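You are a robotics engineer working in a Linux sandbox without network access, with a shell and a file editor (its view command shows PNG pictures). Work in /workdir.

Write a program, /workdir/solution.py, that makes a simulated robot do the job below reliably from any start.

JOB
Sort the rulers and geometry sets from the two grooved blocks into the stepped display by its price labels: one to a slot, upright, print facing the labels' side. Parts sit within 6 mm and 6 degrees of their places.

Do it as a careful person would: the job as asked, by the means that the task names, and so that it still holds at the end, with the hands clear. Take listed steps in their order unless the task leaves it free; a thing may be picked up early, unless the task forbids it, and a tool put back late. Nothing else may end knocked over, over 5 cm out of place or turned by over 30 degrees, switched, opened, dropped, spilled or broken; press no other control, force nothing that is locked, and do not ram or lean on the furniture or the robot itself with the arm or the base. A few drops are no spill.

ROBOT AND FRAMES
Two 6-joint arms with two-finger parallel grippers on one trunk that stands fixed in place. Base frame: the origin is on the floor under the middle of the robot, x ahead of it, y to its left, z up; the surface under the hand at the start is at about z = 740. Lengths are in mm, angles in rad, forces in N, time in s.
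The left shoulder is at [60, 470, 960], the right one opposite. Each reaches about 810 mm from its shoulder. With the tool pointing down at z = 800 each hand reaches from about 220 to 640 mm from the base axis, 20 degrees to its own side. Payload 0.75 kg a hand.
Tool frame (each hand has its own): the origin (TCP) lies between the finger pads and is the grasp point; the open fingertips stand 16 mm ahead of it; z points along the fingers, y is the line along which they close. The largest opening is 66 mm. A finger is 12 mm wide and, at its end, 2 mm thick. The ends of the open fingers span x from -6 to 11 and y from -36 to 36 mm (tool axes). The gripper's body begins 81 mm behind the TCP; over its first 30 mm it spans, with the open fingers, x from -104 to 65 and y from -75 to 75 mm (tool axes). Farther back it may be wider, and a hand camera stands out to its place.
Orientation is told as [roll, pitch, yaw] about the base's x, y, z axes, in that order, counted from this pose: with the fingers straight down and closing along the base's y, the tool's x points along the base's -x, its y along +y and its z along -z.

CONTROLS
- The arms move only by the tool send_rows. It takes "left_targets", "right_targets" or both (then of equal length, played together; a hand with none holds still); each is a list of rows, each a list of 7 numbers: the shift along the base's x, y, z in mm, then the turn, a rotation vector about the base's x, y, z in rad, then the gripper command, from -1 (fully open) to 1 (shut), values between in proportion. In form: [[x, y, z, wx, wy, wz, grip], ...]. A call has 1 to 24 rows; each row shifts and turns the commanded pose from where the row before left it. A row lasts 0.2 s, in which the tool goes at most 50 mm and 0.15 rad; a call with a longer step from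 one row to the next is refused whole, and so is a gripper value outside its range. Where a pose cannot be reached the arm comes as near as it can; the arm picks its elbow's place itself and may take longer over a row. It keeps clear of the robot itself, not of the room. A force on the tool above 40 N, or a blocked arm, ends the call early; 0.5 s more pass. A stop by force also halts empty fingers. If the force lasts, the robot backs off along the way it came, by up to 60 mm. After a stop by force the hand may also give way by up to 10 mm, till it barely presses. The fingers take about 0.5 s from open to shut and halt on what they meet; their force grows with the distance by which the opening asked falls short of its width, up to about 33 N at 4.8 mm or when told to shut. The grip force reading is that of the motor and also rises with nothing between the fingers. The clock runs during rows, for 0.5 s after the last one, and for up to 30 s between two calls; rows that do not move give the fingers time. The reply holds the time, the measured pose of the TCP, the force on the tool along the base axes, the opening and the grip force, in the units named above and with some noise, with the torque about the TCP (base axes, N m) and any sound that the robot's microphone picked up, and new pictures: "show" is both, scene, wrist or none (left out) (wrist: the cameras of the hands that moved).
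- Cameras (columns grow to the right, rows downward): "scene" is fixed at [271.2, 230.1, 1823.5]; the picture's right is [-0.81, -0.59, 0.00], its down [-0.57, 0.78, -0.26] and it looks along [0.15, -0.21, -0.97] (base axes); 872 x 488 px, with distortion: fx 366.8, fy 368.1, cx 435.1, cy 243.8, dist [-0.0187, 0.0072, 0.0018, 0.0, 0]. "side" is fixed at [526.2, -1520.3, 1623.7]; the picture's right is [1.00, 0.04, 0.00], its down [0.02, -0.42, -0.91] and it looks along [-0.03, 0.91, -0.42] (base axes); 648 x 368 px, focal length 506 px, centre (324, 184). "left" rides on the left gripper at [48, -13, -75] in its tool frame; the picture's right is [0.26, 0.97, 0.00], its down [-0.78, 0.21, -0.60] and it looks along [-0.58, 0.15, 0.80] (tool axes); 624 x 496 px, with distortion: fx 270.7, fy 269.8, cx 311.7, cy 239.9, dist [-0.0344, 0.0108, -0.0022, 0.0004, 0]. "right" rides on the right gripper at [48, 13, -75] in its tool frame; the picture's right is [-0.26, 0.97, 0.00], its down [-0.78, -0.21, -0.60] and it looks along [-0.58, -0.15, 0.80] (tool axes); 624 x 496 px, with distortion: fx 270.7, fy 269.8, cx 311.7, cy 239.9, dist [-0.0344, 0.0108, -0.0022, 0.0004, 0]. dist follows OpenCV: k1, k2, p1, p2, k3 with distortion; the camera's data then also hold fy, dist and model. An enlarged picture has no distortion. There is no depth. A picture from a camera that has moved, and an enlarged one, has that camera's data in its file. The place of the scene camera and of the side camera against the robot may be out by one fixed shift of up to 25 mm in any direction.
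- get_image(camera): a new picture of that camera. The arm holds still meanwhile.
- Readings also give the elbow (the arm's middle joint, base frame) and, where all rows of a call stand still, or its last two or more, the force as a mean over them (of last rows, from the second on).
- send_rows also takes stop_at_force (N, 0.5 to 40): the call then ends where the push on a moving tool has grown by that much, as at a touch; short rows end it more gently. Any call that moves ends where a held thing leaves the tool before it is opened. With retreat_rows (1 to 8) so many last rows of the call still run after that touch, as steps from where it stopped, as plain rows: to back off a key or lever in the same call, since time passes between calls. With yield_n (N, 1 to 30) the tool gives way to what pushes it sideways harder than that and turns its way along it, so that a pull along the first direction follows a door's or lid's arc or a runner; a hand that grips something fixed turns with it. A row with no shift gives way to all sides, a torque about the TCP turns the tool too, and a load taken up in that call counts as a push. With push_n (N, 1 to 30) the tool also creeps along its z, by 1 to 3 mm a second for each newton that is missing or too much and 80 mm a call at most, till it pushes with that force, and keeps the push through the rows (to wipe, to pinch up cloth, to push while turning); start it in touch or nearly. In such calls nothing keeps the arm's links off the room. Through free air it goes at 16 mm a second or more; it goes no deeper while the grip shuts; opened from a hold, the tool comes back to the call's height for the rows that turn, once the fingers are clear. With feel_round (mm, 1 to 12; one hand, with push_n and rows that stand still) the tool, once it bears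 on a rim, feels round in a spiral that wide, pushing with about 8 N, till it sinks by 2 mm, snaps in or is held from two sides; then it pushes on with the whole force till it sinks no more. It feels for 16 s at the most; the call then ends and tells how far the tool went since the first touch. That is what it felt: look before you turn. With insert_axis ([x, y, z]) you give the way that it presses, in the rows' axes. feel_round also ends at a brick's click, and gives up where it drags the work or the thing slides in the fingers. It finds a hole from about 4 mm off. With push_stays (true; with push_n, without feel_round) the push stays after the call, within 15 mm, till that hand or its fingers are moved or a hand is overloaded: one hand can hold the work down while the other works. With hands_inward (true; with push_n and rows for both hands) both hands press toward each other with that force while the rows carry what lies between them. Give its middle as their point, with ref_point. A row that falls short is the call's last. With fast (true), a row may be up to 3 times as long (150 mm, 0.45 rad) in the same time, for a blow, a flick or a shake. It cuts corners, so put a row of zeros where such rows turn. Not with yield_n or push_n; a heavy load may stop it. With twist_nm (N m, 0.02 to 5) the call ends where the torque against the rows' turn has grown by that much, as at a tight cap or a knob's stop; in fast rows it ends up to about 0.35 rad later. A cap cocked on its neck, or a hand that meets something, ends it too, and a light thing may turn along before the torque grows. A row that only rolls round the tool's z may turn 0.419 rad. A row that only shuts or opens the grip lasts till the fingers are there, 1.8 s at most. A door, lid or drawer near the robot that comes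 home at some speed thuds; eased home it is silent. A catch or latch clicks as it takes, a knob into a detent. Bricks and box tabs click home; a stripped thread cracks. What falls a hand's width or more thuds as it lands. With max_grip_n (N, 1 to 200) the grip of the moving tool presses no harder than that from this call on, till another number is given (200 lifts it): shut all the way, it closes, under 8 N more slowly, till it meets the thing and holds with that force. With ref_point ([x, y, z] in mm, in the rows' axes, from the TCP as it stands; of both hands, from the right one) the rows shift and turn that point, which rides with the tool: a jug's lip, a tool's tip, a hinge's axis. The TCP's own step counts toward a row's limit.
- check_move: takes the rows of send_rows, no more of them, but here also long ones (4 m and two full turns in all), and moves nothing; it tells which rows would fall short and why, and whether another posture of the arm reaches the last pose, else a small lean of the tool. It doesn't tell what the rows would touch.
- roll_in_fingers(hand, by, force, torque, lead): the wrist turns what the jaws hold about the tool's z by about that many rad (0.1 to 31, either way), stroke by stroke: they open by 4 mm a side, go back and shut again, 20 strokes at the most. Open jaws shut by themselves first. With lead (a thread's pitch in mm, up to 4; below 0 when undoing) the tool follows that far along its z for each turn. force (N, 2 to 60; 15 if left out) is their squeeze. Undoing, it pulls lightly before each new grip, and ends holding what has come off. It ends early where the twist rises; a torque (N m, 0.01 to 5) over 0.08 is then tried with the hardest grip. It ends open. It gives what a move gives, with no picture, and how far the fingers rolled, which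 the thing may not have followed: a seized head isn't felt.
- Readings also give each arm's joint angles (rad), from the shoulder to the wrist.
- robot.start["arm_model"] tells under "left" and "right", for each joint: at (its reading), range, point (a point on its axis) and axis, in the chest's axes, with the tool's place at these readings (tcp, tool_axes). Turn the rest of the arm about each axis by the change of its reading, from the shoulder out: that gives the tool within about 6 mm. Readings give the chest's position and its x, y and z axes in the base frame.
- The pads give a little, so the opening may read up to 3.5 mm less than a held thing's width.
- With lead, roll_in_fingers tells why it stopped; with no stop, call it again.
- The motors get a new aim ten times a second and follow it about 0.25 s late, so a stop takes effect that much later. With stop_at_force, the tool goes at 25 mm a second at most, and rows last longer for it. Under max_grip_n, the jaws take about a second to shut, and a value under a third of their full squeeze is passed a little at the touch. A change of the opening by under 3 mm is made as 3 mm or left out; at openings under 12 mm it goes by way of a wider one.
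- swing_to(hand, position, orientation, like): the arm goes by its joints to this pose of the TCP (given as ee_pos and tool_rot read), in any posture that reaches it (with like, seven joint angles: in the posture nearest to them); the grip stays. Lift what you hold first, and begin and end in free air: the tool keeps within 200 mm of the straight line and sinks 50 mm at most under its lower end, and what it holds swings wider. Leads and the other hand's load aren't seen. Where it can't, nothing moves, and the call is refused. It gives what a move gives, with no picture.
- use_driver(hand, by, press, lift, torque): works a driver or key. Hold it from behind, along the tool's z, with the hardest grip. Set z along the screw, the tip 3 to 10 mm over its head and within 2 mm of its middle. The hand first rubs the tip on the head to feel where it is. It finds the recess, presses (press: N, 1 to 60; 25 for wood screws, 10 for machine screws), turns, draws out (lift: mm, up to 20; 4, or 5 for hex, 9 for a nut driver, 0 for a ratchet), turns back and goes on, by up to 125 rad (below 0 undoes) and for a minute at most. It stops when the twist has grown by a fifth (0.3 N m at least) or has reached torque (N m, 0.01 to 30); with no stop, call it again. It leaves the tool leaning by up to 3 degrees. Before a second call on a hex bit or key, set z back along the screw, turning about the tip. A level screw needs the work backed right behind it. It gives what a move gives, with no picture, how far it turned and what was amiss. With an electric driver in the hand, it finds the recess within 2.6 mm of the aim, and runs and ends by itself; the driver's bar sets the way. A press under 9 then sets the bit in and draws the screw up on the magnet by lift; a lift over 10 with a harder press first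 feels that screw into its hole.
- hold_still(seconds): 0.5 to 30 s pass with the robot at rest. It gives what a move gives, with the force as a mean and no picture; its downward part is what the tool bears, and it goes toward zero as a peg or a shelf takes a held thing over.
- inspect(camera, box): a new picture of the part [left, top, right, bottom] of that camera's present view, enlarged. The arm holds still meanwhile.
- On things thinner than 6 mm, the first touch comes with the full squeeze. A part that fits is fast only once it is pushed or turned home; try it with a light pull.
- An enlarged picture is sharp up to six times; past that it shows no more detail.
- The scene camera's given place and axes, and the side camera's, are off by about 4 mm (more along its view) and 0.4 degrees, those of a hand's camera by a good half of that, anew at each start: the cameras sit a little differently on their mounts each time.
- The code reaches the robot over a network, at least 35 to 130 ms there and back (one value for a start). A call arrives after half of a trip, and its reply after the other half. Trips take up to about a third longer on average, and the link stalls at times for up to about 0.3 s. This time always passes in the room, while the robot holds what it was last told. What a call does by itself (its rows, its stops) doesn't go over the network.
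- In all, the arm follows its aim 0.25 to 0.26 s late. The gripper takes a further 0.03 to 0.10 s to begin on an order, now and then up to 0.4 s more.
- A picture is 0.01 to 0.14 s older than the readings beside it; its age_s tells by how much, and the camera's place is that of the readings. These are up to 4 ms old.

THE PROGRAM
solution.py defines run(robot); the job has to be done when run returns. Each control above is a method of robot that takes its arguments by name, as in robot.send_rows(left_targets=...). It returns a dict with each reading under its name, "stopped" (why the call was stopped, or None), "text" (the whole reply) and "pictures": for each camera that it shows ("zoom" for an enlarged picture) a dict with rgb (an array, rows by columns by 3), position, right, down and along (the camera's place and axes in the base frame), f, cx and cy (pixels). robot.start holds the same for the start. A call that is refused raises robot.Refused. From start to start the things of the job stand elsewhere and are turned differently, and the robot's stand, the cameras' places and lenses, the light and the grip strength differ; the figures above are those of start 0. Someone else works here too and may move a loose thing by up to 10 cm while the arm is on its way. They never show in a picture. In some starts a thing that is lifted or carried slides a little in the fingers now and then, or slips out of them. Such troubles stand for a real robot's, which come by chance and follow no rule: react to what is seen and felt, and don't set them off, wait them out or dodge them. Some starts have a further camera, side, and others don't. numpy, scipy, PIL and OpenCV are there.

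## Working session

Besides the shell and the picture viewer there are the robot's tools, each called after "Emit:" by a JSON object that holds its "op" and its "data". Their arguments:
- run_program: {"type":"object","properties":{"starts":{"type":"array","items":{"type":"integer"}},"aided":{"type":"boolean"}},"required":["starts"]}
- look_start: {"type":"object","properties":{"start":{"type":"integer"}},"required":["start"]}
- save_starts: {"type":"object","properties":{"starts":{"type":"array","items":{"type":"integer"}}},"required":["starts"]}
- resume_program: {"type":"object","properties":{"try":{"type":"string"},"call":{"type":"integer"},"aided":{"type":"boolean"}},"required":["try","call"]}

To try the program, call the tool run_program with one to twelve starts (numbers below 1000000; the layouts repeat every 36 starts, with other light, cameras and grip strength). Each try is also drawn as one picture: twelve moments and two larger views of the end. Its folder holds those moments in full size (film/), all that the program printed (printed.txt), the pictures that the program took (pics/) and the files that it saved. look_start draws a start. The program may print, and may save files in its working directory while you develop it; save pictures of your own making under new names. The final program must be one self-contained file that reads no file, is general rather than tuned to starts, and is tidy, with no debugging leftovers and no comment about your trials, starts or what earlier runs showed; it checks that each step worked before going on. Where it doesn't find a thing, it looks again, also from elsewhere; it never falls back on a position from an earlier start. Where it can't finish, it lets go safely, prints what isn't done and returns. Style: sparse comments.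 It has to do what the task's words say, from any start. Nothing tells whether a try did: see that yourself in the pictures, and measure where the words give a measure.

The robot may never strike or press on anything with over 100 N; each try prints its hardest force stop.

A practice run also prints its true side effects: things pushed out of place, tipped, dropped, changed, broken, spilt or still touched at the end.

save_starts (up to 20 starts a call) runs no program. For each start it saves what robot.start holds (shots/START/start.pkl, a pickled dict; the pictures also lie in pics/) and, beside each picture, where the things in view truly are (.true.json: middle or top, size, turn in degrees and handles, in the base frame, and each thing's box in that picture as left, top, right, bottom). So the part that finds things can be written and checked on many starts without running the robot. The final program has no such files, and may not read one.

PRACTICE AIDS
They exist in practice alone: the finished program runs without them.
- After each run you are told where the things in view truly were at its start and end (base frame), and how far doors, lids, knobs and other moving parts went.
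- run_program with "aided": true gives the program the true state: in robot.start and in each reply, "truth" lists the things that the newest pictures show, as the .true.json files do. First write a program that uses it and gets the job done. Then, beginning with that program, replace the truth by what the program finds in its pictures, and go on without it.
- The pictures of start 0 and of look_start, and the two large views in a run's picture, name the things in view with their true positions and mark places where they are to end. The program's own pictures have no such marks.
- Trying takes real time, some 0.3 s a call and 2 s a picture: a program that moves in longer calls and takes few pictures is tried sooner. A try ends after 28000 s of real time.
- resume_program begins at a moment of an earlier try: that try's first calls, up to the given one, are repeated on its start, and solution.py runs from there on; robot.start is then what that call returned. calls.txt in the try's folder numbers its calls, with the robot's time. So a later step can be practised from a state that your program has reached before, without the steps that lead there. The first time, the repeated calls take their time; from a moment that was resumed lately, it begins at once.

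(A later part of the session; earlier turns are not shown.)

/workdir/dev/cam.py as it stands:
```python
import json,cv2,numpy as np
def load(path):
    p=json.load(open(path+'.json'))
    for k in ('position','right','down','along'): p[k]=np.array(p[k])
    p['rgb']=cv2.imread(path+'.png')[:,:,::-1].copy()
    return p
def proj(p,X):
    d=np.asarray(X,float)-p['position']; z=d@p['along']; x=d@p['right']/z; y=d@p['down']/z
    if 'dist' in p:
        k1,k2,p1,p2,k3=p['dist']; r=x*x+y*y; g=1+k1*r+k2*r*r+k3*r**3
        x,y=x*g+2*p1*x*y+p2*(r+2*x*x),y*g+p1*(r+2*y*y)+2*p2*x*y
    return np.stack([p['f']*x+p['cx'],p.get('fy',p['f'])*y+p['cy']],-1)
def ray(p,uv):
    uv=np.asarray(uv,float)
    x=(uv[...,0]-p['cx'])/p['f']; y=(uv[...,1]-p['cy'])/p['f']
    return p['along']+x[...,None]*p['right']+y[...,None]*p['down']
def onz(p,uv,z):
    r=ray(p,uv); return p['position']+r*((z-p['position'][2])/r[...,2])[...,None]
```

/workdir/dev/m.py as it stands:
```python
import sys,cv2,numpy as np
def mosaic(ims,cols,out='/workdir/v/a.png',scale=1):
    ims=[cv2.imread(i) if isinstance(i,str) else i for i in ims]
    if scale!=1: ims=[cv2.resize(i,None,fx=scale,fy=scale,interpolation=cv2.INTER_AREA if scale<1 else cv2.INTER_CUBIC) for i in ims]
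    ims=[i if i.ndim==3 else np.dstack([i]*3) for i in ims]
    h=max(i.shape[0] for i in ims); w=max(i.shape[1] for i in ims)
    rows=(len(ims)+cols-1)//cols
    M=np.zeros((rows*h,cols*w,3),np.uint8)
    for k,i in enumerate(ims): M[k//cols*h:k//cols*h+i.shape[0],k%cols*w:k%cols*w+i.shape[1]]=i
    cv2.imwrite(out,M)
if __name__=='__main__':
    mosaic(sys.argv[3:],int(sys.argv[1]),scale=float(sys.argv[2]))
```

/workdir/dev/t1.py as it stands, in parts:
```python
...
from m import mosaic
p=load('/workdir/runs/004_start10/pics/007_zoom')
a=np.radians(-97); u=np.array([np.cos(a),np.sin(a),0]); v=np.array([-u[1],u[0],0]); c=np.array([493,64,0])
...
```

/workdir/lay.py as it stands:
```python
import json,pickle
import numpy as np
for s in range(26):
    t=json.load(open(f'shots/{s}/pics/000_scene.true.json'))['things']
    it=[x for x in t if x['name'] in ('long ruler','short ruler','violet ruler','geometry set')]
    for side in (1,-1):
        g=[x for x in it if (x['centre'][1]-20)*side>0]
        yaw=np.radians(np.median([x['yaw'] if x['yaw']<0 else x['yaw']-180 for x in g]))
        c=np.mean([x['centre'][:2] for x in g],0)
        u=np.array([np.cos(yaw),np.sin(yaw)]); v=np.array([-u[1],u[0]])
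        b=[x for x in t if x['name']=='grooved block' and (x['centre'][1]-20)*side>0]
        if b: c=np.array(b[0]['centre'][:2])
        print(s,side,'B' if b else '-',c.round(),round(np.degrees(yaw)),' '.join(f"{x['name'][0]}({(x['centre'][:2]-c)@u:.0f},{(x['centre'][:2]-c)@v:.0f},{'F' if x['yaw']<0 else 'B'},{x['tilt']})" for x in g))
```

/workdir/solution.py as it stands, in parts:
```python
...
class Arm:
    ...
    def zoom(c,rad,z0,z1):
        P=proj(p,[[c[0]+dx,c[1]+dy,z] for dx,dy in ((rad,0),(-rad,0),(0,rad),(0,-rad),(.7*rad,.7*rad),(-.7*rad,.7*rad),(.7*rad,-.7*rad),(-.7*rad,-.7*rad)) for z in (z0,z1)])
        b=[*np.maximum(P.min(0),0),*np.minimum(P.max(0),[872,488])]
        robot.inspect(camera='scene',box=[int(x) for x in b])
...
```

Emit:
{"op": "run_program", "data": {"starts": [0,3,5,12], "aided": true}}

```text
start 0: the program ran to its end; ended at 24 s after 22 calls; force stops 0; side effects: none; picture: runs/005_start0/film.png
truly, at the start (base frame, mm): stepped display middle [573.0, 28.0, 788.0], turned -88.0 degrees; long ruler middle [521.0, -232.0, 867.0], turned -65.0 degrees; short ruler middle [475.0, -261.0, 842.0], turned -65.0 degrees; long ruler middle [523.0, -360.0, 867.0], turned -65.0 degrees; short ruler middle [425.0, -400.0, 842.0], turned 115.0 degrees; violet ruler middle [387.0, -318.0, 848.0], turned -65.0 degrees; geometry set middle [557.0, -321.0, 855.0], turned -65.0 degrees; long ruler middle [497.0, 335.0, 867.0], turned -85.0 degrees; short ruler middle [445.0, 301.0, 842.0], turned -85.0 degrees; violet ruler middle [488.0, 415.0, 848.0], turned -85.0 degrees; geometry set middle [438.0, -311.0, 855.0], turned 115.0 degrees; long ruler middle [438.0, 405.0, 867.0], turned 95.0 degrees; short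 ruler middle [333.0, 391.0, 842.0], turned -85.0 degrees; violet ruler middle [342.0, 297.0, 848.0], turned 95.0 degrees; geometry set middle [389.0, 316.0, 855.0], turned -85.0 degrees; grooved block middle [409.0, 348.0, 762.0], turned -85.0 degrees
truly, at the end (base frame, mm): stepped display middle [573.0, 28.0, 788.0], turned -88.0 degrees; long ruler middle [521.0, -232.0, 867.0], turned -65.0 degrees; short ruler middle [475.0, -261.0, 842.0], turned -65.0 degrees; long ruler middle [523.0, -360.0, 867.0], turned -65.0 degrees; short ruler middle [425.0, -400.0, 842.0], turned 115.0 degrees; violet ruler middle [387.0, -318.0, 848.0], turned -65.0 degrees; geometry set middle [557.0, -321.0, 855.0], turned -65.0 degrees; long ruler middle [497.0, 335.0, 867.0], turned -85.0 degrees; short ruler middle [445.0, 301.0, 842.0], turned -85.0 degrees; violet ruler middle [488.0, 415.0, 848.0], turned -85.0 degrees; geometry set middle [438.0, -311.0, 855.0], turned 115.0 degrees; long ruler middle [438.0, 405.0, 867.0], turned 95.0 degrees; short ruler middle [333.0, 391.0, 842.0], turned -85.0 degrees; violet ruler middle [342.0, 297.0, 848.0], turned 95.0 degrees; geometry set middle [389.0, 316.0, 855.0], turned -85.0 degrees
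left cmd [ 375.5  184.2 1100. ] err [0.9 0.  1.1] [-0.3 -0.3  0.1] fk [-0.2 -0.7 -0.3] [ 0.06  0.04 -0.09] F [-13.8, 13.7, -11.6] op 66.0 None [0.737, 0.26, 0.0, 1.089, -0.002, 1.798, 0.735]
left cmd [ 300.   242.1 1100. ] err [ 4.7 -4.7 -1.2] [ 0.5  0.3 -0. ] fk [ 0.3 -0.2  0.4] [-0.01  0.05  0.02] F [11.5, -9.7, 9.5] op 66.0 None [0.761, -0.051, 0.0, 1.501, -0.002, 1.714, 0.759]
left cmd [ 120.  200. 1080.] err [ 1.5 -0.4  1.2] [0.6 0.3 0.6] fk [ 0.5 -0.1  0.2] [-0.03  0.08 -0.02] F [3.1, -14.4, 7.3] op 66.0 None [1.342, -0.262, 0.0, 1.78, 0.005, 1.635, 0.452]
right cmd [ 336.6 -107.8 1100. ] err [-0.2 -1.1  4. ] [ 0.5 -0.3 -0. ] fk [ 0.3 -0.1 -0.3] [-0.04  0.06 -0.02] F [-11.9, -14.4, -10.1] op 66.0 None [0.916, 0.386, 0.0, 0.887, 0.002, 1.871, 0.915]
right cmd [ 300.  -203.9 1100. ] err [ 3.   5.3 -0.1] [-0.5  0.5  0. ] fk [ 0.3  0.  -0.2] [-0.11  0.06 -0.01] F [8.3, 10.3, 6.8] op 66.0 None [0.84, 0.042, 0.0, 1.388, 0.0, 1.737, 0.838]
right cmd [ 120. -200. 1080.] err [2.4 4.5 3.9] [-0.4  0.6 -0.4] fk [0.3 0.1 0.5] [ 0.08 -0.04 -0.08] F [2.6, 11.5, 6.7] op 66.0 None [1.34, -0.25, 0.0, 1.759, 0.009, 1.641, 0.449]
left cmd [ 297.4  391.6 1060. ] err [ 0.1 -1.5  6.2] [-0.5  0.2 -0.6] fk [0.2 0.  0.4] [-0.02  0.08  0.05] F [6.4, -2.0, 7.7] op 66.0 None [0.312, -0.59, 0.0, 2.122, 0.016, 1.262, -0.017]
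left cmd [ 421.5  158.5 1060. ] err [0.5 4.3 0.8] [-0.5  0.9  0.3] fk [ 0.3 -0.1  0. ] [-0.06 -0.01  0.09] F [-11.3, 10.7, -8.4] op 66.0 None [0.695, 0.162, 0.0, 1.401, 0.021, 1.234, -0.01]
left cmd [ 120.  200. 1080.] err [ 2.9 -4.9  1.1] [-0.   0.5  0.2] fk [ 0.2 -0.1  0.2] [ 0.04  0.04 -0.03] F [3.2, -12.8, 6.2] op 66.0 None [1.339, -0.253, 0.0, 1.772, 0.009, 1.625, 0.442]
right cmd [ 294.2 -382.4 1060. ] err [-1.7  0.7  4.7] [0.5 0.4 0.5] fk [ 0.4 -0.1  0.5] [-0.04 -0.01  0.02] F [5.1, 2.0, 6.5] op 66.0 None [0.349, -0.595, 0.0, 2.129, 0.017, 1.262, -0.019]
right cmd [ 429.5 -111.3 1060. ] err [ 0.2 -4.5  0.2] [0.4 0.8 0.1] fk [0.  0.1 0.4] [-0.07 -0.05  0.11] F [-12.8, -11.1, -8.1] op 66.0 None [0.757, 0.298, 0.0, 1.208, 0.019, 1.292, -0.016]
right cmd [ 120. -200. 1080.] err [2.8 4.5 6. ] [0.1 0.4 0.1] fk [-0.1  0.3  0.1] [-0.13  0.11  0.04] F [2.4, 11.6, 4.8] op 66.0 None [1.34, -0.253, 0.0, 1.756, 0.009, 1.641, 0.438]

start 3: the program ran to its end; ended at 25 s after 22 calls; force stops 0; side effects: none; picture: runs/005_start3/film.png
truly, at the start (base frame, mm): stepped display middle [574.0, 115.0, 788.0], turned 59.0 degrees; long ruler middle [685.0, -233.0, 867.0], turned -113.0 degrees; short ruler middle [633.0, -218.0, 842.0], turned -113.0 degrees; long ruler middle [591.0, -320.0, 867.0], turned -113.0 degrees; short ruler middle [496.0, -273.0, 842.0], turned 67.0 degrees; violet ruler middle [531.0, -191.0, 848.0], turned -113.0 degrees; geometry set middle [643.0, -319.0, 855.0], turned -113.0 degrees; long ruler middle [581.0, 462.0, 867.0], turned -87.0 degrees; short ruler middle [529.0, 429.0, 842.0], turned -87.0 degrees; violet ruler middle [576.0, 542.0, 848.0], turned -87.0 degrees; geometry set middle [571.0, -224.0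, 855.0], turned 67.0 degrees; long ruler middle [526.0, 534.0, 867.0], turned 93.0 degrees; short ruler middle [420.0, 524.0, 842.0], turned -87.0 degrees; violet ruler middle [425.0, 429.0, 848.0], turned 93.0 degrees; geometry set middle [474.0, 447.0, 855.0], turned -87.0 degrees; side panel middle [472.0, -830.0, 809.0], turned 8.0 degrees
truly, at the end (base frame, mm): stepped display middle [574.0, 115.0, 788.0], turned 59.0 degrees; long ruler middle [685.0, -233.0, 867.0], turned -113.0 degrees; short ruler middle [633.0, -218.0, 842.0], turned -113.0 degrees; long ruler middle [591.0, -320.0, 867.0], turned -113.0 degrees; short ruler middle [496.0, -273.0, 842.0], turned 67.0 degrees; violet ruler middle [531.0, -191.0, 848.0], turned -113.0 degrees; geometry set middle [643.0, -319.0, 855.0], turned -113.0 degrees; long ruler middle [581.0, 462.0, 867.0], turned -87.0 degrees; short ruler middle [529.0, 429.0, 842.0], turned -87.0 degrees; violet ruler middle [576.0, 542.0, 848.0], turned -87.0 degrees; geometry set middle [571.0, -224.0, 855.0], turned 67.0 degrees; long ruler middle [526.0, 534.0, 867.0], turned 93.0 degrees; short ruler middle [420.0, 524.0, 842.0], turned -87.0 degrees; violet ruler middle [425.0, 429.0, 848.0], turned 93.0 degrees; geometry set middle [474.0, 447.0, 855.0], turned -87.0 degrees
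left cmd [ 355.7  221.5 1100. ] err [-1.7  1.1 -0.7] [-0.2 -0.2  0. ] fk [ 0.4 -0.   0.6] [-0.01  0.04 -0.02] F [-9.7, 8.8, -9.3] op 66.0 None [0.698, 0.101, 0.0, 1.312, 0.002, 1.737, 0.696]
left cmd [ 300.   260.8 1100. ] err [ 3.7 -3.6 -0.6] [0.3 0.3 0.1] fk [ 0.2 -0.3  0. ] [ 0.07  0.07 -0.07] F [10.4, -7.6, 8.7] op 66.0 None [0.717, -0.098, 0.0, 1.553, 0.002, 1.709, 0.716]
left cmd [ 120.  200. 1080.] err [1.1 0.2 3.6] [0.1 0.3 0.7] fk [ 0.3 -0.6  0.4] [-0.05  0.02 -0.02] F [2.1, -7.1, 3.6] op 66.0 None [1.344, -0.269, 0.0, 1.778, 0.005, 1.634, 0.457]
right cmd [ 369.2 -660.1 1100. ] err [0.7 0.1 0.5] [-0.1 -0.1  0. ] fk [0.6 0.  0.2] [-0.07 -0.01  0.11] F [-8.9, 6.9, -7.4] op 66.0 None [-0.548, 0.045, 0.0, 1.381, -0.002, 1.747, -0.55]
right cmd [ 300. -480. 1100.] err [ 5.  -3.6  0.6] [-0.7  0.1 -0.1] fk [ 0.1 -0.2  0.3] [-0.01  0.07 -0.03] F [9.9, -1.3, 4.6] op 66.0 None [-0.059, -0.347, 0.0, 1.791, 0.003, 1.73, -0.056]
right cmd [ 120. -200. 1080.] err [ 0.9 -5.5  2.4] [-0.6 -0.7 -0.2] fk [-0.2  0.7  0.1] [0.04 0.01 0.07] F [-2.3, -9.4, -5.2] op 66.0 None [1.356, -0.283, 0.0, 1.796, -0.014, 1.635, 0.457]
left cmd [ 309.9  476.2 1060. ] err [-3.9 -2.   5.2] [-0.4 -0.3 -0.7] fk [ 0.3  0.3 -0.3] [ 0.08  0.13 -0.01] F [-4.7, -0.5, -1.0] op 66.0 None [-0.026, -0.609, 0.0, 2.14, 0.01, 1.258, -0.014]
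left cmd [ 409.4  228.7 1060. ] err [-3.8  5.3  0.2] [-0.6  0.3  0.2] fk [ 0.5 -0.3  0.3] [0.07 0.04 0.09] F [-10.8, 6.8, -7.1] op 66.0 None [0.593, -0.03, 0.0, 1.646, 0.014, 1.176, -0.007]
left cmd [ 120.  200. 1080.] err [ 0.4  0.8 -1.1] [0.5 0.  0.3] fk [ 0.2 -0.2  0.3] [ 0.   -0.03  0.01] F [0.7, 1.9, -6.5] op 66.0 None [1.351, -0.269, 0.0, 1.794, -0.002, 1.625, 0.456]
right cmd [ 407.5 -329.1 1060. ] err [-4.6  0.3  0.9] [-0.8 -0.1  0.1] fk [0.4 0.1 0.2] [-0.11  0.09  0.03] F [-9.5, -3.7, -4.8] op 66.0 None [0.4, -0.183, 0.0, 1.81, -0.019, 1.171, 0.014]
right cmd [ 442.   -35.2 1060. ] err [ 0.8 -3.9 -3. ] [-0.6 -0.4 -0.5] fk [-0.2  0.4 -0.9] [-0.08  0.02  0.07] F [-15.0, -16.9, -9.8] op 66.0 None [0.85, 0.59, 0.0, 0.752, -0.014, 1.454, 0.005]
right cmd [ 120. -200. 1080.] err [3.3 3.7 0.5] [-0.7 -0.8  0.1] fk [0.3 0.4 0.3] [-0.    0.04 -0.11] F [3.3, 10.4, 5.2] op 66.0 None [1.354, -0.251, 0.0, 1.772, -0.016, 1.63, 0.454]

start 5: the program ran to its end; ended at 24 s after 22 calls; force stops 0; side effects: none; picture: runs/005_start5/film.png
truly, at the start (base frame, mm): stepped display middle [505.0, 70.0, 788.0], turned -91.0 degrees; long ruler middle [562.0, -279.0, 867.0], turned -120.0 degrees; short ruler middle [512.0, -257.0, 842.0], turned -120.0 degrees; long ruler middle [458.0, -353.0, 867.0], turned -120.0 degrees; short ruler middle [369.0, -295.0, 842.0], turned 60.0 degrees; violet ruler middle [415.0, -218.0, 848.0], turned -120.0 degrees; geometry set middle [510.0, -359.0, 855.0], turned -120.0 degrees; long ruler middle [496.0, 429.0, 867.0], turned -82.0 degrees; short ruler middle [447.0, 392.0, 842.0], turned -82.0 degrees; violet ruler middle [483.0, 508.0, 848.0], turned -82.0 degrees; geometry set middle [450.0, -255.0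, 855.0], turned 60.0 degrees; long ruler middle [434.0, 497.0, 867.0], turned 98.0 degrees; short ruler middle [330.0, 477.0, 842.0], turned -82.0 degrees; violet ruler middle [343.0, 383.0, 848.0], turned 98.0 degrees; geometry set middle [390.0, 405.0, 855.0], turned -82.0 degrees; grooved block middle [457.0, -288.0, 762.0], turned -120.0 degrees
truly, at the end (base frame, mm): stepped display middle [505.0, 70.0, 788.0], turned -91.0 degrees; long ruler middle [562.0, -279.0, 867.0], turned -120.0 degrees; short ruler middle [512.0, -257.0, 842.0], turned -120.0 degrees; long ruler middle [458.0, -353.0, 867.0], turned -120.0 degrees; short ruler middle [369.0, -295.0, 842.0], turned 60.0 degrees; violet ruler middle [415.0, -218.0, 848.0], turned -120.0 degrees; geometry set middle [510.0, -359.0, 855.0], turned -120.0 degrees; long ruler middle [496.0, 429.0, 867.0], turned -82.0 degrees; short ruler middle [447.0, 392.0, 842.0], turned -82.0 degrees; violet ruler middle [483.0, 508.0, 848.0], turned -82.0 degrees; geometry set middle [450.0, -255.0, 855.0], turned 60.0 degrees; long ruler middle [434.0, 497.0, 867.0], turned 98.0 degrees; short ruler middle [330.0, 477.0, 842.0], turned -82.0 degrees; violet ruler middle [343.0, 383.0, 848.0], turned 98.0 degrees; geometry set middle [390.0, 405.0, 855.0], turned -82.0 degrees
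left cmd [ 316.5  159.3 1100. ] err [-0.3  0.3 -1.9] [ 0.1  0.1 -0. ] fk [ 0.5 -0.2 -0.2] [0.03 0.   0.02] F [-6.0, 6.8, -8.0] op 66.0 None [0.881, 0.171, 0.0, 1.225, -0.002, 1.759, 0.881]
left cmd [ 300.   229.6 1100. ] err [ 0.8 -4.1 -3.3] [0.6 0.6 0.1] fk [ 0.5 -0.5 -0.3] [-0.01  0.04 -0.09] F [11.0, -11.7, 9.7] op 66.0 None [0.794, -0.031, 0.0, 1.487, -0.002, 1.71, 0.794]
left cmd [ 120.  200. 1080.] err [ 1.8 -0.6  0.6] [0.3 0.8 0.7] fk [-0.2 -0.7  0.3] [-0.02 -0.   -0.15] F [3.6, -14.0, 7.9] op 66.0 None [1.339, -0.262, 0.0, 1.782, 0.012, 1.63, 0.449]
right cmd [ 343.   -85.8 1100. ] err [0.  0.3 1.8] [ 0.6 -0.5 -0. ] fk [-0.2  0.3 -0.1] [0.   0.08 0.06] F [-13.2, -18.3, -11.5] op 66.0 None [0.937, 0.508, 0.0, 0.693, 0.0, 1.943, 0.934]
right cmd [ 300.  -192.9 1100. ] err [ 2.5  5.7 -1.5] [-0.3  0.3  0. ] fk [0.4 0.5 0.2] [ 0.06  0.04 -0.01] F [9.2, 12.1, 8.0] op 66.0 None [0.862, 0.07, 0.0, 1.356, 0.0, 1.738, 0.86]
right cmd [ 120. -200. 1080.] err [3.7 1.4 2.3] [-0.3  0.7 -0.5] fk [0.  0.6 0.1] [-0.02  0.04 -0.07] F [2.8, 10.5, 7.4] op 66.0 None [1.332, -0.258, 0.0, 1.773, 0.012, 1.635, 0.442]
left cmd [ 309.2  450.2 1060. ] err [-1.   0.   8.8] [-0.9 -0.6 -0.8] fk [0.6 0.2 0.2] [ 0.08  0.04 -0.02] F [0.0, -0.4, 6.7] op 66.0 None [0.059, -0.602, 0.0, 2.124, 0.026, 1.26, -0.035]
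left cmd [ 356.3  203.7 1060. ] err [-3.   5.9  1.1] [-0.5  0.9  0.2] fk [ 0.4 -0.3  0.4] [ 0.03 -0.01 -0.07] F [-9.3, 8.3, -7.6] op 66.0 None [0.716, -0.113, 0.0, 1.735, 0.021, 1.176, -0.016]
left cmd [ 120.  200. 1080.] err [ 1.9 -0.1 -2.2] [0.8 0.6 0.2] fk [ 0.1 -0.2 -0.2] [ 0.04  0.11 -0.02] F [0.1, 0.8, -9.8] op 66.0 None [1.339, -0.26, 0.0, 1.791, 0.009, 1.627, 0.442]
right cmd [ 288.3 -368.2 1060. ] err [-0.   2.6  6.8] [0.4 0.6 0.5] fk [0.1 0.1 0.3] [ 0.06  0.05 -0.06] F [5.9, 3.5, 6.9] op 66.0 None [0.417, -0.586, 0.0, 2.117, 0.016, 1.267, -0.01]
right cmd [ 377.8  -84.3 1060. ] err [ 1.1 -2.2  3.2] [ 0.8  0.8 -0. ] fk [ 0.6 -0.  -0.4] [-0.12  0.06  0.01] F [-10.5, -12.5, -7.7] op 66.0 None [0.867, 0.246, 0.0, 1.278, 0.024, 1.269, -0.014]
right cmd [ 120. -200. 1080.] err [3.2 2.6 1.9] [0.4 0.2 0.1] fk [-0.1  0.3  0.1] [-0.11  0.05 -0.04] F [3.1, 10.7, 4.9] op 66.0 None [1.34, -0.264, 0.0, 1.78, 0.005, 1.621, 0.44]

start 12: the program ran to its end; ended at 21 s after 22 calls; force stops 0; side effects: none; picture: runs/005_start12/film.png
truly, at the start (base frame, mm): stepped display middle [457.0, 104.0, 788.0], turned -171.0 degrees; long ruler middle [478.0, -132.0, 867.0], turned -102.0 degrees; short ruler middle [424.0, -127.0, 842.0], turned -102.0 degrees; long ruler middle [402.0, -235.0, 867.0], turned -102.0 degrees; short ruler middle [300.0, -208.0, 842.0], turned 78.0 degrees; violet ruler middle [319.0, -120.0, 848.0], turned -102.0 degrees; geometry set middle [453.0, -225.0, 855.0], turned -102.0 degrees; long ruler middle [571.0, 427.0, 867.0], turned -55.0 degrees; short ruler middle [543.0, 372.0, 842.0], turned -55.0 degrees; violet ruler middle [524.0, 492.0, 848.0], turned -55.0 degrees; geometry set middle [364.0, -145.0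, 855.0], turned 78.0 degrees; long ruler middle [485.0, 459.0, 867.0], turned 125.0 degrees; short ruler middle [401.0, 395.0, 842.0], turned -55.0 degrees; violet ruler middle [455.0, 317.0, 848.0], turned 125.0 degrees; geometry set middle [487.0, 357.0, 855.0], turned -55.0 degrees; grooved block middle [381.0, -174.0, 762.0], turned -102.0 degrees
truly, at the end (base frame, mm): stepped display middle [457.0, 104.0, 788.0], turned -171.0 degrees; long ruler middle [478.0, -132.0, 867.0], turned -102.0 degrees; short ruler middle [424.0, -127.0, 842.0], turned -102.0 degrees; long ruler middle [402.0, -235.0, 867.0], turned -102.0 degrees; short ruler middle [300.0, -208.0, 842.0], turned 78.0 degrees; violet ruler middle [319.0, -120.0, 848.0], turned -102.0 degrees; geometry set middle [453.0, -225.0, 855.0], turned -102.0 degrees; long ruler middle [571.0, 427.0, 867.0], turned -55.0 degrees; short ruler middle [543.0, 372.0, 842.0], turned -55.0 degrees; violet ruler middle [524.0, 492.0, 848.0], turned -55.0 degrees; geometry set middle [364.0, -145.0, 855.0], turned 78.0 degrees; long ruler middle [485.0, 459.0, 867.0], turned 125.0 degrees; short ruler middle [401.0, 395.0, 842.0], turned -55.0 degrees; violet ruler middle [455.0, 317.0, 848.0], turned 125.0 degrees; geometry set middle [487.0, 357.0, 855.0], turned -55.0 degrees; grooved block middle [381.0, -174.0, 762.0], turned -102.0 degrees
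left cmd [ 348.6  232.  1100. ] err [-1.5  0.6 -1.2] [ 0.   0.  -0.1] fk [ 0.8  0.2 -0. ] [-0.02 -0.05  0.06] F [-8.2, 6.1, -7.3] op 66.0 None [0.689, 0.061, 0.0, 1.367, 0.0, 1.724, 0.688]
left cmd [ 300.  266. 1100.] err [ 3.1 -2.6 -1.4] [ 0.4  0.5 -0.1] fk [ 0.7 -0.   0.4] [-0.01 -0.04  0.06] F [9.7, -7.7, 6.5] op 66.0 None [0.703, -0.113, 0.0, 1.571, 0.0, 1.705, 0.702]
left cmd [ 120.  200. 1080.] err [ 3.1  0.8 -2.9] [0.4 0.3 0.5] fk [ 0.1 -0.5  0.3] [-0.05  0.05 -0.01] F [2.7, -11.3, 5.5] op 66.0 None [1.337, -0.267, 0.0, 1.798, 0.005, 1.618, 0.445]
right cmd [ 348.9  -60.2 1100. ] err [-0.9 -1.1  1.7] [ 0.7 -0.5 -0. ] fk [ 0.8 -0.3 -0.3] [ 0.04  0.05 -0.12] F [-6.7, -10.6, -4.9] op 66.0 None [0.956, 0.737, 0.0, 0.274, -0.002, 2.131, 0.955]
right cmd [ 300.  -180.1 1100. ] err [ 0.1  4.  -4.3] [-0.3  0.3 -0.1] fk [ 0.2  0.4 -0.1] [-0.02  0.07  0.09] F [9.6, 12.7, 8.2] op 66.0 None [0.887, 0.093, 0.0, 1.337, -0.002, 1.735, 0.885]
right cmd [ 120. -200. 1080.] err [ 1.7 -0.2  0.4] [-0.1  0.8 -0.7] fk [-0.1  0.3  0.4] [-0.02  0.13  0.05] F [3.8, 12.2, 7.3] op 66.0 None [1.335, -0.267, 0.0, 1.787, 0.016, 1.628, 0.447]
left cmd [ 307.1  431.8 1060. ] err [ 0.  -0.4  5.7] [-0.6 -0.7 -0.6] fk [ 0.3 -0.1 -0.3] [ 0.05  0.12 -0.05] F [-1.6, -1.7, 6.0] op 66.0 None [0.143, -0.6, 0.0, 2.135, 0.016, 1.246, -0.023]
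left cmd [ 310.   239.6 1060. ] err [-3.3  4.3 -0.3] [-0.4  0.6  0.1] fk [ 0.2 -0.1  0.2] [ 0.06 -0.04 -0.04] F [-7.6, 5.8, -5.4] op 66.0 None [0.733, -0.304, 0.0, 1.93, 0.016, 1.169, -0.012]
left cmd [ 120.  200. 1080.] err [ 0.1  2.3 -0.2] [-0.7 -0.  -0.2] fk [ 0.  -0.7  0.5] [-0.03 -0.01 -0.12] F [-2.4, 9.8, -6.6] op 66.0 None [1.349, -0.286, 0.0, 1.806, 0.002, 1.609, 0.443]
right cmd [ 245.4 -302.3 1060. ] err [ 1.  -0.1  2.2] [0.3 1.  0.7] fk [0.3 0.5 0.4] [-0.01  0.04  0.07] F [6.9, 6.8, 6.9] op 66.0 None [0.712, -0.583, 0.0, 2.129, 0.028, 1.257, -0.038]
right cmd [ 343.2  -60.5 1060. ] err [-2.  -6.5 -0.9] [0.4 1.  0. ] fk [0.3 0.7 0.2] [0.   0.02 0.02] F [-10.2, -13.8, -8.9] op 66.0 None [0.953, 0.222, 0.0, 1.323, 0.023, 1.251, -0.014]
right cmd [ 120. -200. 1080.] err [4.5 3.9 1.3] [ 0.5  0.3 -0.3] fk [0.2 0.5 0.2] [ 0.05  0.06 -0.03] F [3.3, 11.7, 5.7] op 66.0 None [1.333, -0.26, 0.0, 1.778, 0.009, 1.616, 0.44]
```

```bash
cd /workdir/runs; ls 005_start0/pics | grep png | tr '\n' ' '; python3 ../dev/m.py 3 0.85 005_start0/pics/0{13,15,16,19,21,22}_*.png 005_start3/pics/0{13,15,19}_*.png
```

```text
000_left.png 000_right.png 000_scene.png 000_side.png 008_scene.png 009_zoom.png 010_zoom.png 011_zoom.png 013_left.png 015_left.png 016_zoom.png 020_right.png 022_right.png 023_zoom.png [ WARN:0@0.035] global loadsave.cpp:275 findDecoder imread_('005_start0/pics/019_*.png'): can't open/read file: check file path/integrity
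[ WARN:0@0.035] global loadsave.cpp:275 findDecoder imread_('005_start0/pics/021_*.png'): can't open/read file: check file path/integrity
[ WARN:0@0.055] global loadsave.cpp:275 findDecoder imread_('005_start3/pics/015_*.png'): can't open/read file: check file path/integrity
[ WARN:0@0.055] global loadsave.cpp:275 findDecoder imread_('005_start3/pics/019_*.png'): can't open/read file: check file path/integrity
Traceback (most recent call last):
  File "/workdir/runs/../dev/m.py", line 12, in <module>
    mosaic(sys.argv[3:],int(sys.argv[1]),scale=float(sys.argv[2]))
    ~~~~~~^^^^^^^^^^^^^^^^^^^^^^^^^^^^^^^^^^^^^^^^^^^^^^^^^^^^^^^^
  File "/workdir/runs/../dev/m.py", line 4, in mosaic
    if scale!=1: ims=[cv2.resize(i,None,fx=scale,fy=scale,interpolation=cv2.INTER_AREA if scale<1 else cv2.INTER_CUBIC) for i in ims]
                      ~~~~~~~~~~^^^^^^^^^^^^^^^^^^^^^^^^^^^^^^^^^^^^^^^^^^^^^^^^^^^^^^^^^^^^^^^^^^^^^^^^^^^^^^^^^^^^^^^
cv2.error: OpenCV(4.12.0) /io/opencv/modules/imgproc/src/resize.cpp:4208: error: (-215:Assertion failed) !ssize.empty() in function 'resize'
```

View /workdir/v/a.png

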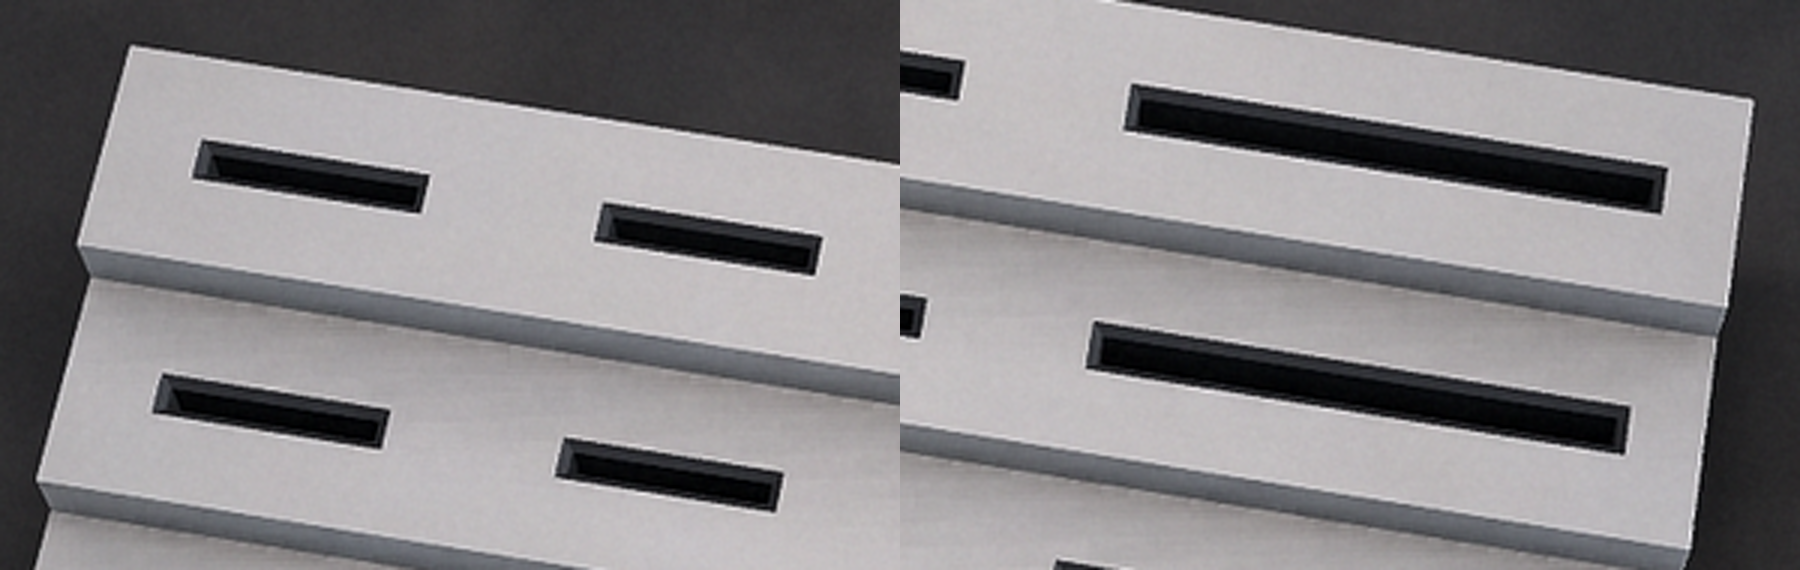

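```bash
cd /workdir/runs; python3 ../dev/m.py 3 0.85 005_start0/pics/0{13,15,16,20,22,23}_*.png
```

```text
(no output)
```

View /workdir/v/a.png

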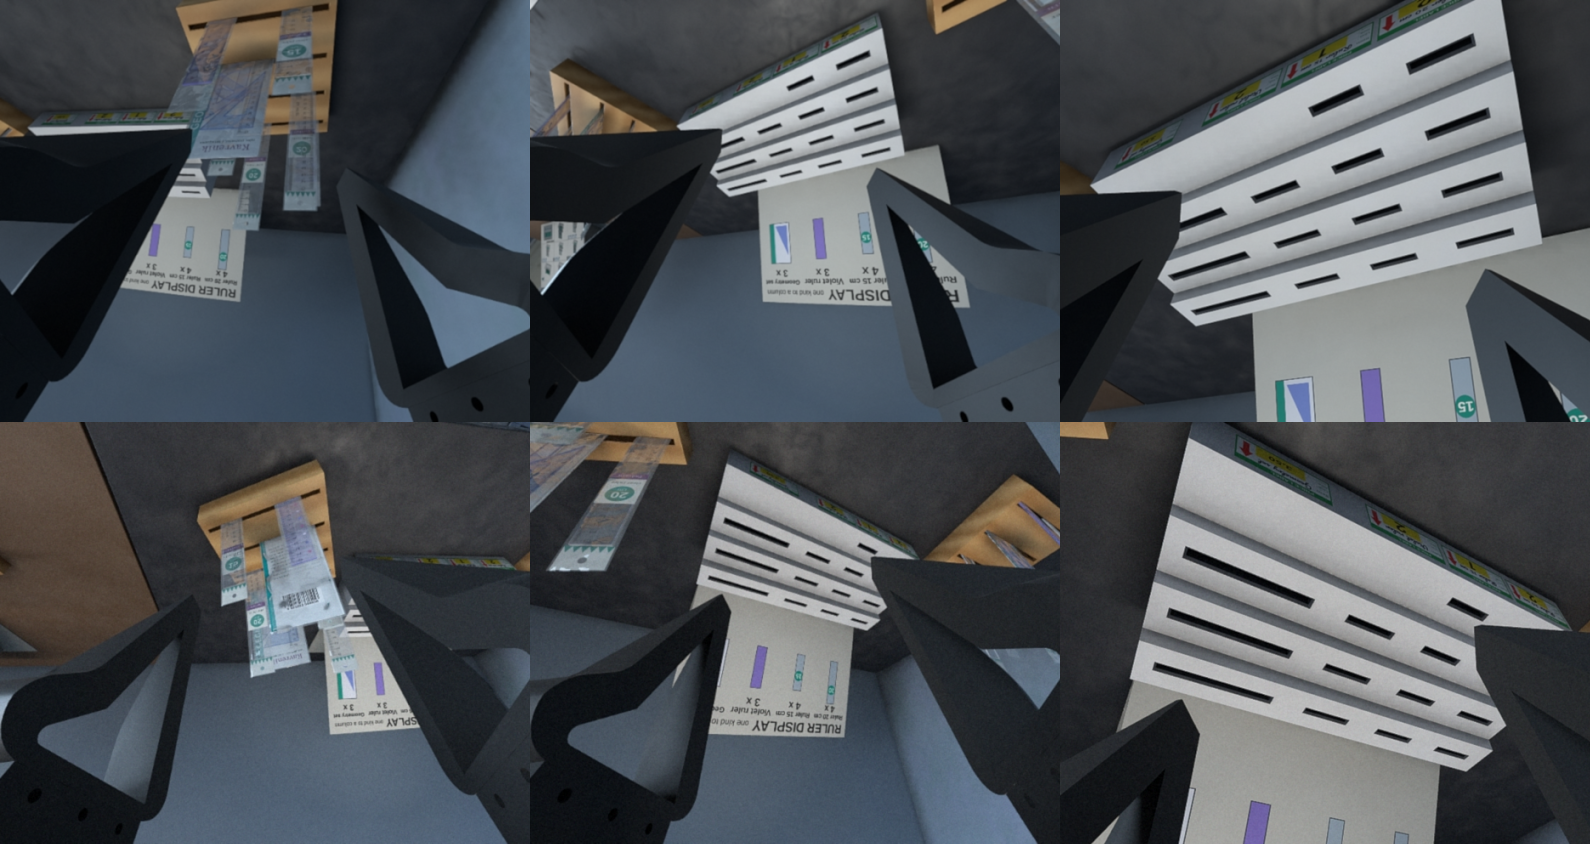

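```bash
cd /workdir/dev; cat > fitgeo.py <<'E'
from cam import *
from m import mosaic
import glob
from scipy.optimize import least_squares
from scipy.spatial.transform import Rotation as Rot
from scipy.ndimage import gaussian_filter1d
def segs(g):
    z=g[0:4]; cu=g[4:8]; hl=g[8:12]; hw=[g[12]]*3+[g[13]]; v=g[14:18]
    S=[]
    for r in range(4):
        for c in range(4):
            if r==0 and c>=2: continue
            a,b=cu[c]-hl[c],cu[c]+hl[c]; d,e=v[r]-hw[c],v[r]+hw[c]
            for t in np.linspace(.12,.88,6):
                S.append([a+(b-a)*t,d,z[r],0,-1,0,1,0,0]); S.append([a+(b-a)*t,e,z[r],0,1,0,1,0,0])
            for t in (.35,.65):
                S.append([a,d+(e-d)*t,z[r],-1,0,0,0,1,0]); S.append([b,d+(e-d)*t,z[r],1,0,0,0,1,0])
        for t in np.linspace(.2,.8,4):
            for s in (1,-1): S.append([s*180,-84+42*(r+t),z[r],-s,0,0,0,1,0])
    for t in np.linspace(-170,170,20):
        S.append([t,84,z[3],0,-1,0,1,0,0]); S.append([t,-84,z[0],0,1,0,1,0,0])
    return np.array(S)
def world(P,x): return Rot.from_rotvec(x[3:6]).apply(P)+x[:3]
def edges(p,gray,S,x,rad):
    P=proj(p,world(S[:,:3],x)); T=proj(p,world(S[:,:3]+S[:,6:9],x))-P; N0=proj(p,world(S[:,:3]+S[:,3:6],x))-P
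    T/=np.linalg.norm(T,axis=1)[:,None]; N=np.c_[-T[:,1],T[:,0]]; N*=np.sign((N*N0).sum(1))[:,None]
    t=np.arange(-rad,rad+.01,.25)
    U=(P[:,None]+N[:,None]*t[None,:,None]).astype(np.float32)
    pr=cv2.remap(gray,U[...,0],U[...,1],cv2.INTER_CUBIC)
    g=gaussian_filter1d(pr,3,axis=1,order=1,mode='nearest')*4
    k=g.argmax(1); ok=(g.max(1)>10)&(k>1)&(k<len(t)-2)&(U.min((1,2))>2)&(U[...,0].max(1)<gray.shape[1]-2)&(U[...,1].max(1)<gray.shape[0]-2)
    k=np.clip(k,1,len(t)-2); i=np.arange(len(k)); a,b,c=g[i,k-1],g[i,k],g[i,k+1]
    off=t[k]+.25*.5*(a-c)/np.minimum(a-2*b+c,-1e-6)
    return P+N*off[:,None],N,ok
if __name__=='__main__':
    p=load('/workdir/runs/004_start10/pics/007_zoom')
    a=np.radians(-96.1); u=np.array([np.cos(a),np.sin(a),0]); v=np.array([-u[1],u[0],0]); c=(onz(p,[143,65],837)+onz(p,[774,162],837))/2-84*v
    for uv in ([164,110],[243,108],[298,130],[375,128],[428,152],[512,150],[565,172],[745,186]):
        X=onz(p,uv,837)-c; print(round(X@u,1),round(X@v,1))
    g=np.array([46,63,80,97, -143,-67,10,115, 22,21,23,50, 4.5,5, -63,-21,21,63.])
    views=[]
    for run,names in (('004_start10',['007_zoom']),('005_start0',['009_zoom','016_zoom','023_zoom']),('005_start3',None),('005_start5',None),('005_start12',None)):
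        s=int(run.split('start')[1])
        D=[t for t in json.load(open(f'/workdir/shots/{s}/pics/000_scene.true.json'))['things'] if t['name']=='stepped display'][0]
        if names is None:
            z=sorted(glob.glob(f'/workdir/runs/{run}/pics/*zoom.png')); names=[z[i].split('/')[-1][:-4] for i in (0,3,4)]
        for n in names:
            p=load(f'/workdir/runs/{run}/pics/{n}'); gray=p['rgb'].astype(np.float32).mean(2)
            x0=np.array([*D['centre'][:2],740,0,0,np.radians(D['yaw'])]); S=segs(g)
            # coarse image-plane shift
            lg=cv2.GaussianBlur(np.log(gray+10),(0,0),1.5); best=(-9,)
            d=np.array(D['centre'])-p['position']
            for roll in np.radians(np.arange(-4,4.1,1)):
                Rr=Rot.from_rotvec(d/np.linalg.norm(d)*roll)
                pi=proj(p,Rr.apply(world(S[:,:3]-3*S[:,3:6],x0)-p['position'])+p['position']); po=proj(p,Rr.apply(world(S[:,:3]+3*S[:,3:6],x0)-p['position'])+p['position'])
                sh=np.stack(np.meshgrid(np.arange(-70,71,2),np.arange(-70,71,2)),-1).reshape(-1,1,2)
                f=lambda q:cv2.remap(lg,(q[None,:,0]+sh[...,0]).astype(np.float32),(q[None,:,1]+sh[...,1]).astype(np.float32),cv2.INTER_LINEAR,borderMode=cv2.BORDER_REPLICATE)
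                sc=np.clip(f(po)-f(pi),-1,1).mean(1); k=sc.argmax()
                if sc[k]>best[0]: best=(sc[k],proj(p,Rr.apply(world(S[:,:3],x0)-p['position'])+p['position'])+sh[k,0])
            x=least_squares(lambda x:(proj(p,world(S[:,:3],x))-best[1]).ravel(),x0).x
            for rad in (9,6,4,3):
                Q,N,ok=edges(p,gray,S,x,rad)
                x=least_squares(lambda x:((proj(p,world(S[:,:3],x))-Q)*N).sum(1)[ok],x,loss='cauchy',f_scale=rad/4).x
            views.append([run,n,p,gray,x,x0])
    for it in range(4):
        E=[edges(w[2],w[3],segs(g),w[4],3) for w in views]
        def res(y,split=False):
            gg=y[:18].copy(); gg[3]=97; S=segs(gg)
            r=[((proj(w[2],world(S[:,:3],y[18+6*i:24+6*i]))-Q)*N).sum(1)[ok] for i,(w,(Q,N,ok)) in enumerate(zip(views,E))]
            return r if split else np.concatenate(r)
        y=least_squares(res,np.r_[g,np.concatenate([w[4] for w in views])],loss='cauchy',f_scale=.4,x_scale='jac').x
        g=y[:18]; g[3]=97
        for i,w in enumerate(views): w[4]=y[18+6*i:24+6*i]
    print(g.round(2))
    for w,r in zip(views,res(y,True)):
        p=w[2]; Rt=Rot.from_rotvec(w[5][3:])*Rot.from_rotvec(w[4][3:]).inv()
        cam=Rt.apply(p['position']-w[4][:3])+w[5][:3]
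        print(w[0],w[1],len(r),np.median(abs(r)).round(2),'cam shift',(cam-p['position']).round(1),'rot',np.degrees(Rt.as_rotvec()).round(2))
E
time python3 fitgeo.py
```

```text
-162.6 58.4
-118.8 67.1
-85.4 59.0
-42.9 67.4
-10.8 57.9
35.4 66.9
66.7 58.7
166.6 67.0
[  51.48   66.72   81.85   97.   -140.01  -64.02   11.97  115.96   21.87
   20.84   22.84   49.86    3.93    4.64  -62.89  -20.94   21.01   62.96]
004_start10 007_zoom 296 0.21 cam shift [ -0.4  -6.3 -10.2] rot [ 0.06 -0.53 -0.76]
005_start0 009_zoom 288 0.06 cam shift [-17.1  11.3  -6.2] rot [ 0.55 -0.47  0.26]
005_start0 016_zoom 280 0.14 cam shift [-2.5 -7.  -1.6] rot [-1.05 -0.99  1.48]
005_start0 023_zoom 255 0.12 cam shift [ 0.9 -2.9 -2.2] rot [-1.64  0.12 -0.28]
005_start3 009_zoom 280 0.04 cam shift [ 21.2 -10.7  -9.6] rot [0.02 0.11 0.  ]
005_start3 017_zoom 265 0.06 cam shift [-4.9 -4.7  2.2] rot [-0.84 -1.38  0.49]
005_start3 024_zoom 279 0.13 cam shift [ 2.5 -8.6  2.9] rot [0.97 2.04 1.05]
005_start5 009_zoom 284 0.04 cam shift [ -7.2 -11.   -7.3] rot [-0.22 -0.13 -0.47]
005_start5 017_zoom 283 0.17 cam shift [-3.9  1.   2. ] rot [-1.24 -1.97 -2.17]
005_start5 024_zoom 267 0.15 cam shift [-1.1 -1.7  1.7] rot [-0.11  0.76 -0.47]
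005_start12 009_zoom 277 0.08 cam shift [  3.9  21.4 -13.3] rot [ 0.1   0.28 -0.37]
005_start12 016_zoom 272 0.2 cam shift [ 6.6  7.  -4.3] rot [ 2.69  0.4  -3.36]
005_start12 023_zoom 271 0.07 cam shift [ 1.7 -3.8  2.5] rot [ 1.57  3.63 -2.03]
real	0m8.293s
user	0m11.697s
sys	0m0.814s
```

```bash
cd /workdir
cat > dev/reach.py <<'E'
import json,numpy as np
SH={'L':np.array([60,470.]),'R':np.array([60,-470.])}
W=dict(l=38,s=36,v=40,g=94)
def face(h,c,u,w): return min(np.linalg.norm(c+s*u*(200+w/2-6)-SH[h]) for s in (1,-1))
def edge(h,c,u): 
    n=np.array([-u[1],u[0]]); return min(np.linalg.norm(c+s*n*205-SH[h]) for s in (1,-1))
def top(h,c,z): return np.hypot(np.linalg.norm(c-SH[h]),z+200-960)
for s in range(26):
    t=json.load(open(f'/workdir/shots/{s}/pics/000_scene.true.json'))['things']
    D=[x for x in t if x['name']=='stepped display'][0]; a=np.radians(D['yaw']); u=np.array([np.cos(a),np.sin(a)]); v=np.array([-u[1],u[0]])
    out=[]; only={'L':'','R':''}
    for k,cu in zip('lsvg',(-140,-64,12,116)):
        for r in range(4):
            if r==0 and k in 'vg': continue
            c=D['centre'][:2]+u*cu+v*(-63+42*r)
            f={h:face(h,c,u,W[k]) for h in 'LR'}; e={h:edge(h,c,u) if k!='g' else 999 for h in 'LR'}
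            if min(f.values())>590: out.append(f"{k}{r}:f{min(f.values()):.0f}/e{min(e.values()):.0f}")
            for h in 'LR':
                if f[h]<=590: only[h]+=k
    o2=[]
    for x in t:
        if x['name'][0] in 'lvg' and 'block' not in x['name'] or x['name']=='short ruler':
            a=np.radians(x['yaw']); u=np.array([np.cos(a),np.sin(a)]); c=np.array(x['centre'][:2]); k=x['name'][0]
            f=min(face(h,c,u,W[k]) for h in 'LR'); e=min(edge(h,c,u) for h in 'LR')
            if f>590: o2.append(f"{k}:f{f:.0f}/e{e:.0f}")
    print(s,D['centre'][:2],D['yaw'],'L',only['L'],'R',only['R'],'| hard slots',*out,'| hard picks',*o2)
E
python3 dev/reach.py
```

```text
0 [573.0, 28.0] -88.0 L llllssssvvg R svgg | hard slots v3:f617/e590 g3:f606/e999 | hard picks
1 [564.0, 52.0] 91.0 L lsssvvvggg R lllsssvv | hard slots l0:f598/e526 s0:f623/e583 | hard picks
2 [557.0, 18.0] 68.0 L lsvg R llllssssvvvgg | hard slots g1:f594/e999 | hard picks
3 [574.0, 115.0] 59.0 L lsg R llllssssvvv | hard slots g1:f661/e999 g2:f624/e999 | hard picks
4 [455.0, -30.0] 166.0 L llssssvvvggg R lllsssvvvggg | hard slots | hard picks
5 [505.0, 70.0] -91.0 L llllssssvvvggg R ssvvggg | hard slots | hard picks
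6 [502.0, 71.0] 24.0 L lllsssvvvggg R llllssssvvvg | hard slots | hard picks l:f624/e421 l:f596/e358 g:f654/e405
7 [440.0, 56.0] -98.0 L llllssssvvvggg R llssssvvvggg | hard slots | hard picks
8 [539.0, 59.0] -98.0 L lllsssvvg R ssvvvggg | hard slots l3:f595/e438 s3:f598/e478 | hard picks
9 [551.0, 65.0] -90.0 L llllssssvvgg R svggg | hard slots v3:f590/e544 | hard picks
10 [493.0, 64.0] -97.0 L llllssssvvvggg R sssvvvggg | hard slots | hard picks
11 [529.0, 67.0] -104.0 L lllsssvvg R ssvvvggg | hard slots l3:f620/e433 s3:f616/e463 | hard picks
12 [457.0, 104.0] -171.0 L llllssssvvvggg R ssvvvggg | hard slots | hard picks
13 [457.0, 52.0] 8.0 L llllssssvvvggg R llllssssvvvg | hard slots | hard picks
14 [563.0, 65.0] -101.0 L llssvg R svvggg | hard slots l2:f594/e419 l3:f636/e458 s2:f593/e454 s3:f635/e490 v3:f602/e531 | hard picks
15 [441.0, 10.0] -129.0 L lssvg R llllssssvvvggg | hard slots | hard picks
16 [493.0, 3.0] -162.0 L llssvg R llssssvvvggg | hard slots | hard picks
17 [460.0, 33.0] 173.0 L llllssssvvvggg R llssvvvggg | hard slots | hard picks
18 [404.0, 27.0] 95.0 L llllssssvvvggg R llllssssvvvggg | hard slots | hard picks
19 [474.0, 71.0] -96.0 L llllssssvvvggg R lsssvvvggg | hard slots | hard picks l:f606/e409 g:f636/e390 l:f595/e365 v:f591/e364
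20 [485.0, 67.0] -87.0 L llllssssvvvggg R lssvvggg | hard slots | hard picks
21 [503.0, 68.0] 77.0 L lllsssvvvggg R llllssssvvvgg | hard slots | hard picks
22 [457.0, 159.0] -179.0 L llllssssvvvggg R vg | hard slots | hard picks
23 [453.0, 22.0] -99.0 L llllssssvvvggg R lllssssvvvggg | hard slots | hard picks
24 [484.0, 27.0] -90.0 L llllssssvvvggg R llsssvvvggg | hard slots | hard picks
25 [493.0, 27.0] -87.0 L llllssssvvvggg R lsssvvvggg | hard slots | hard picks
```

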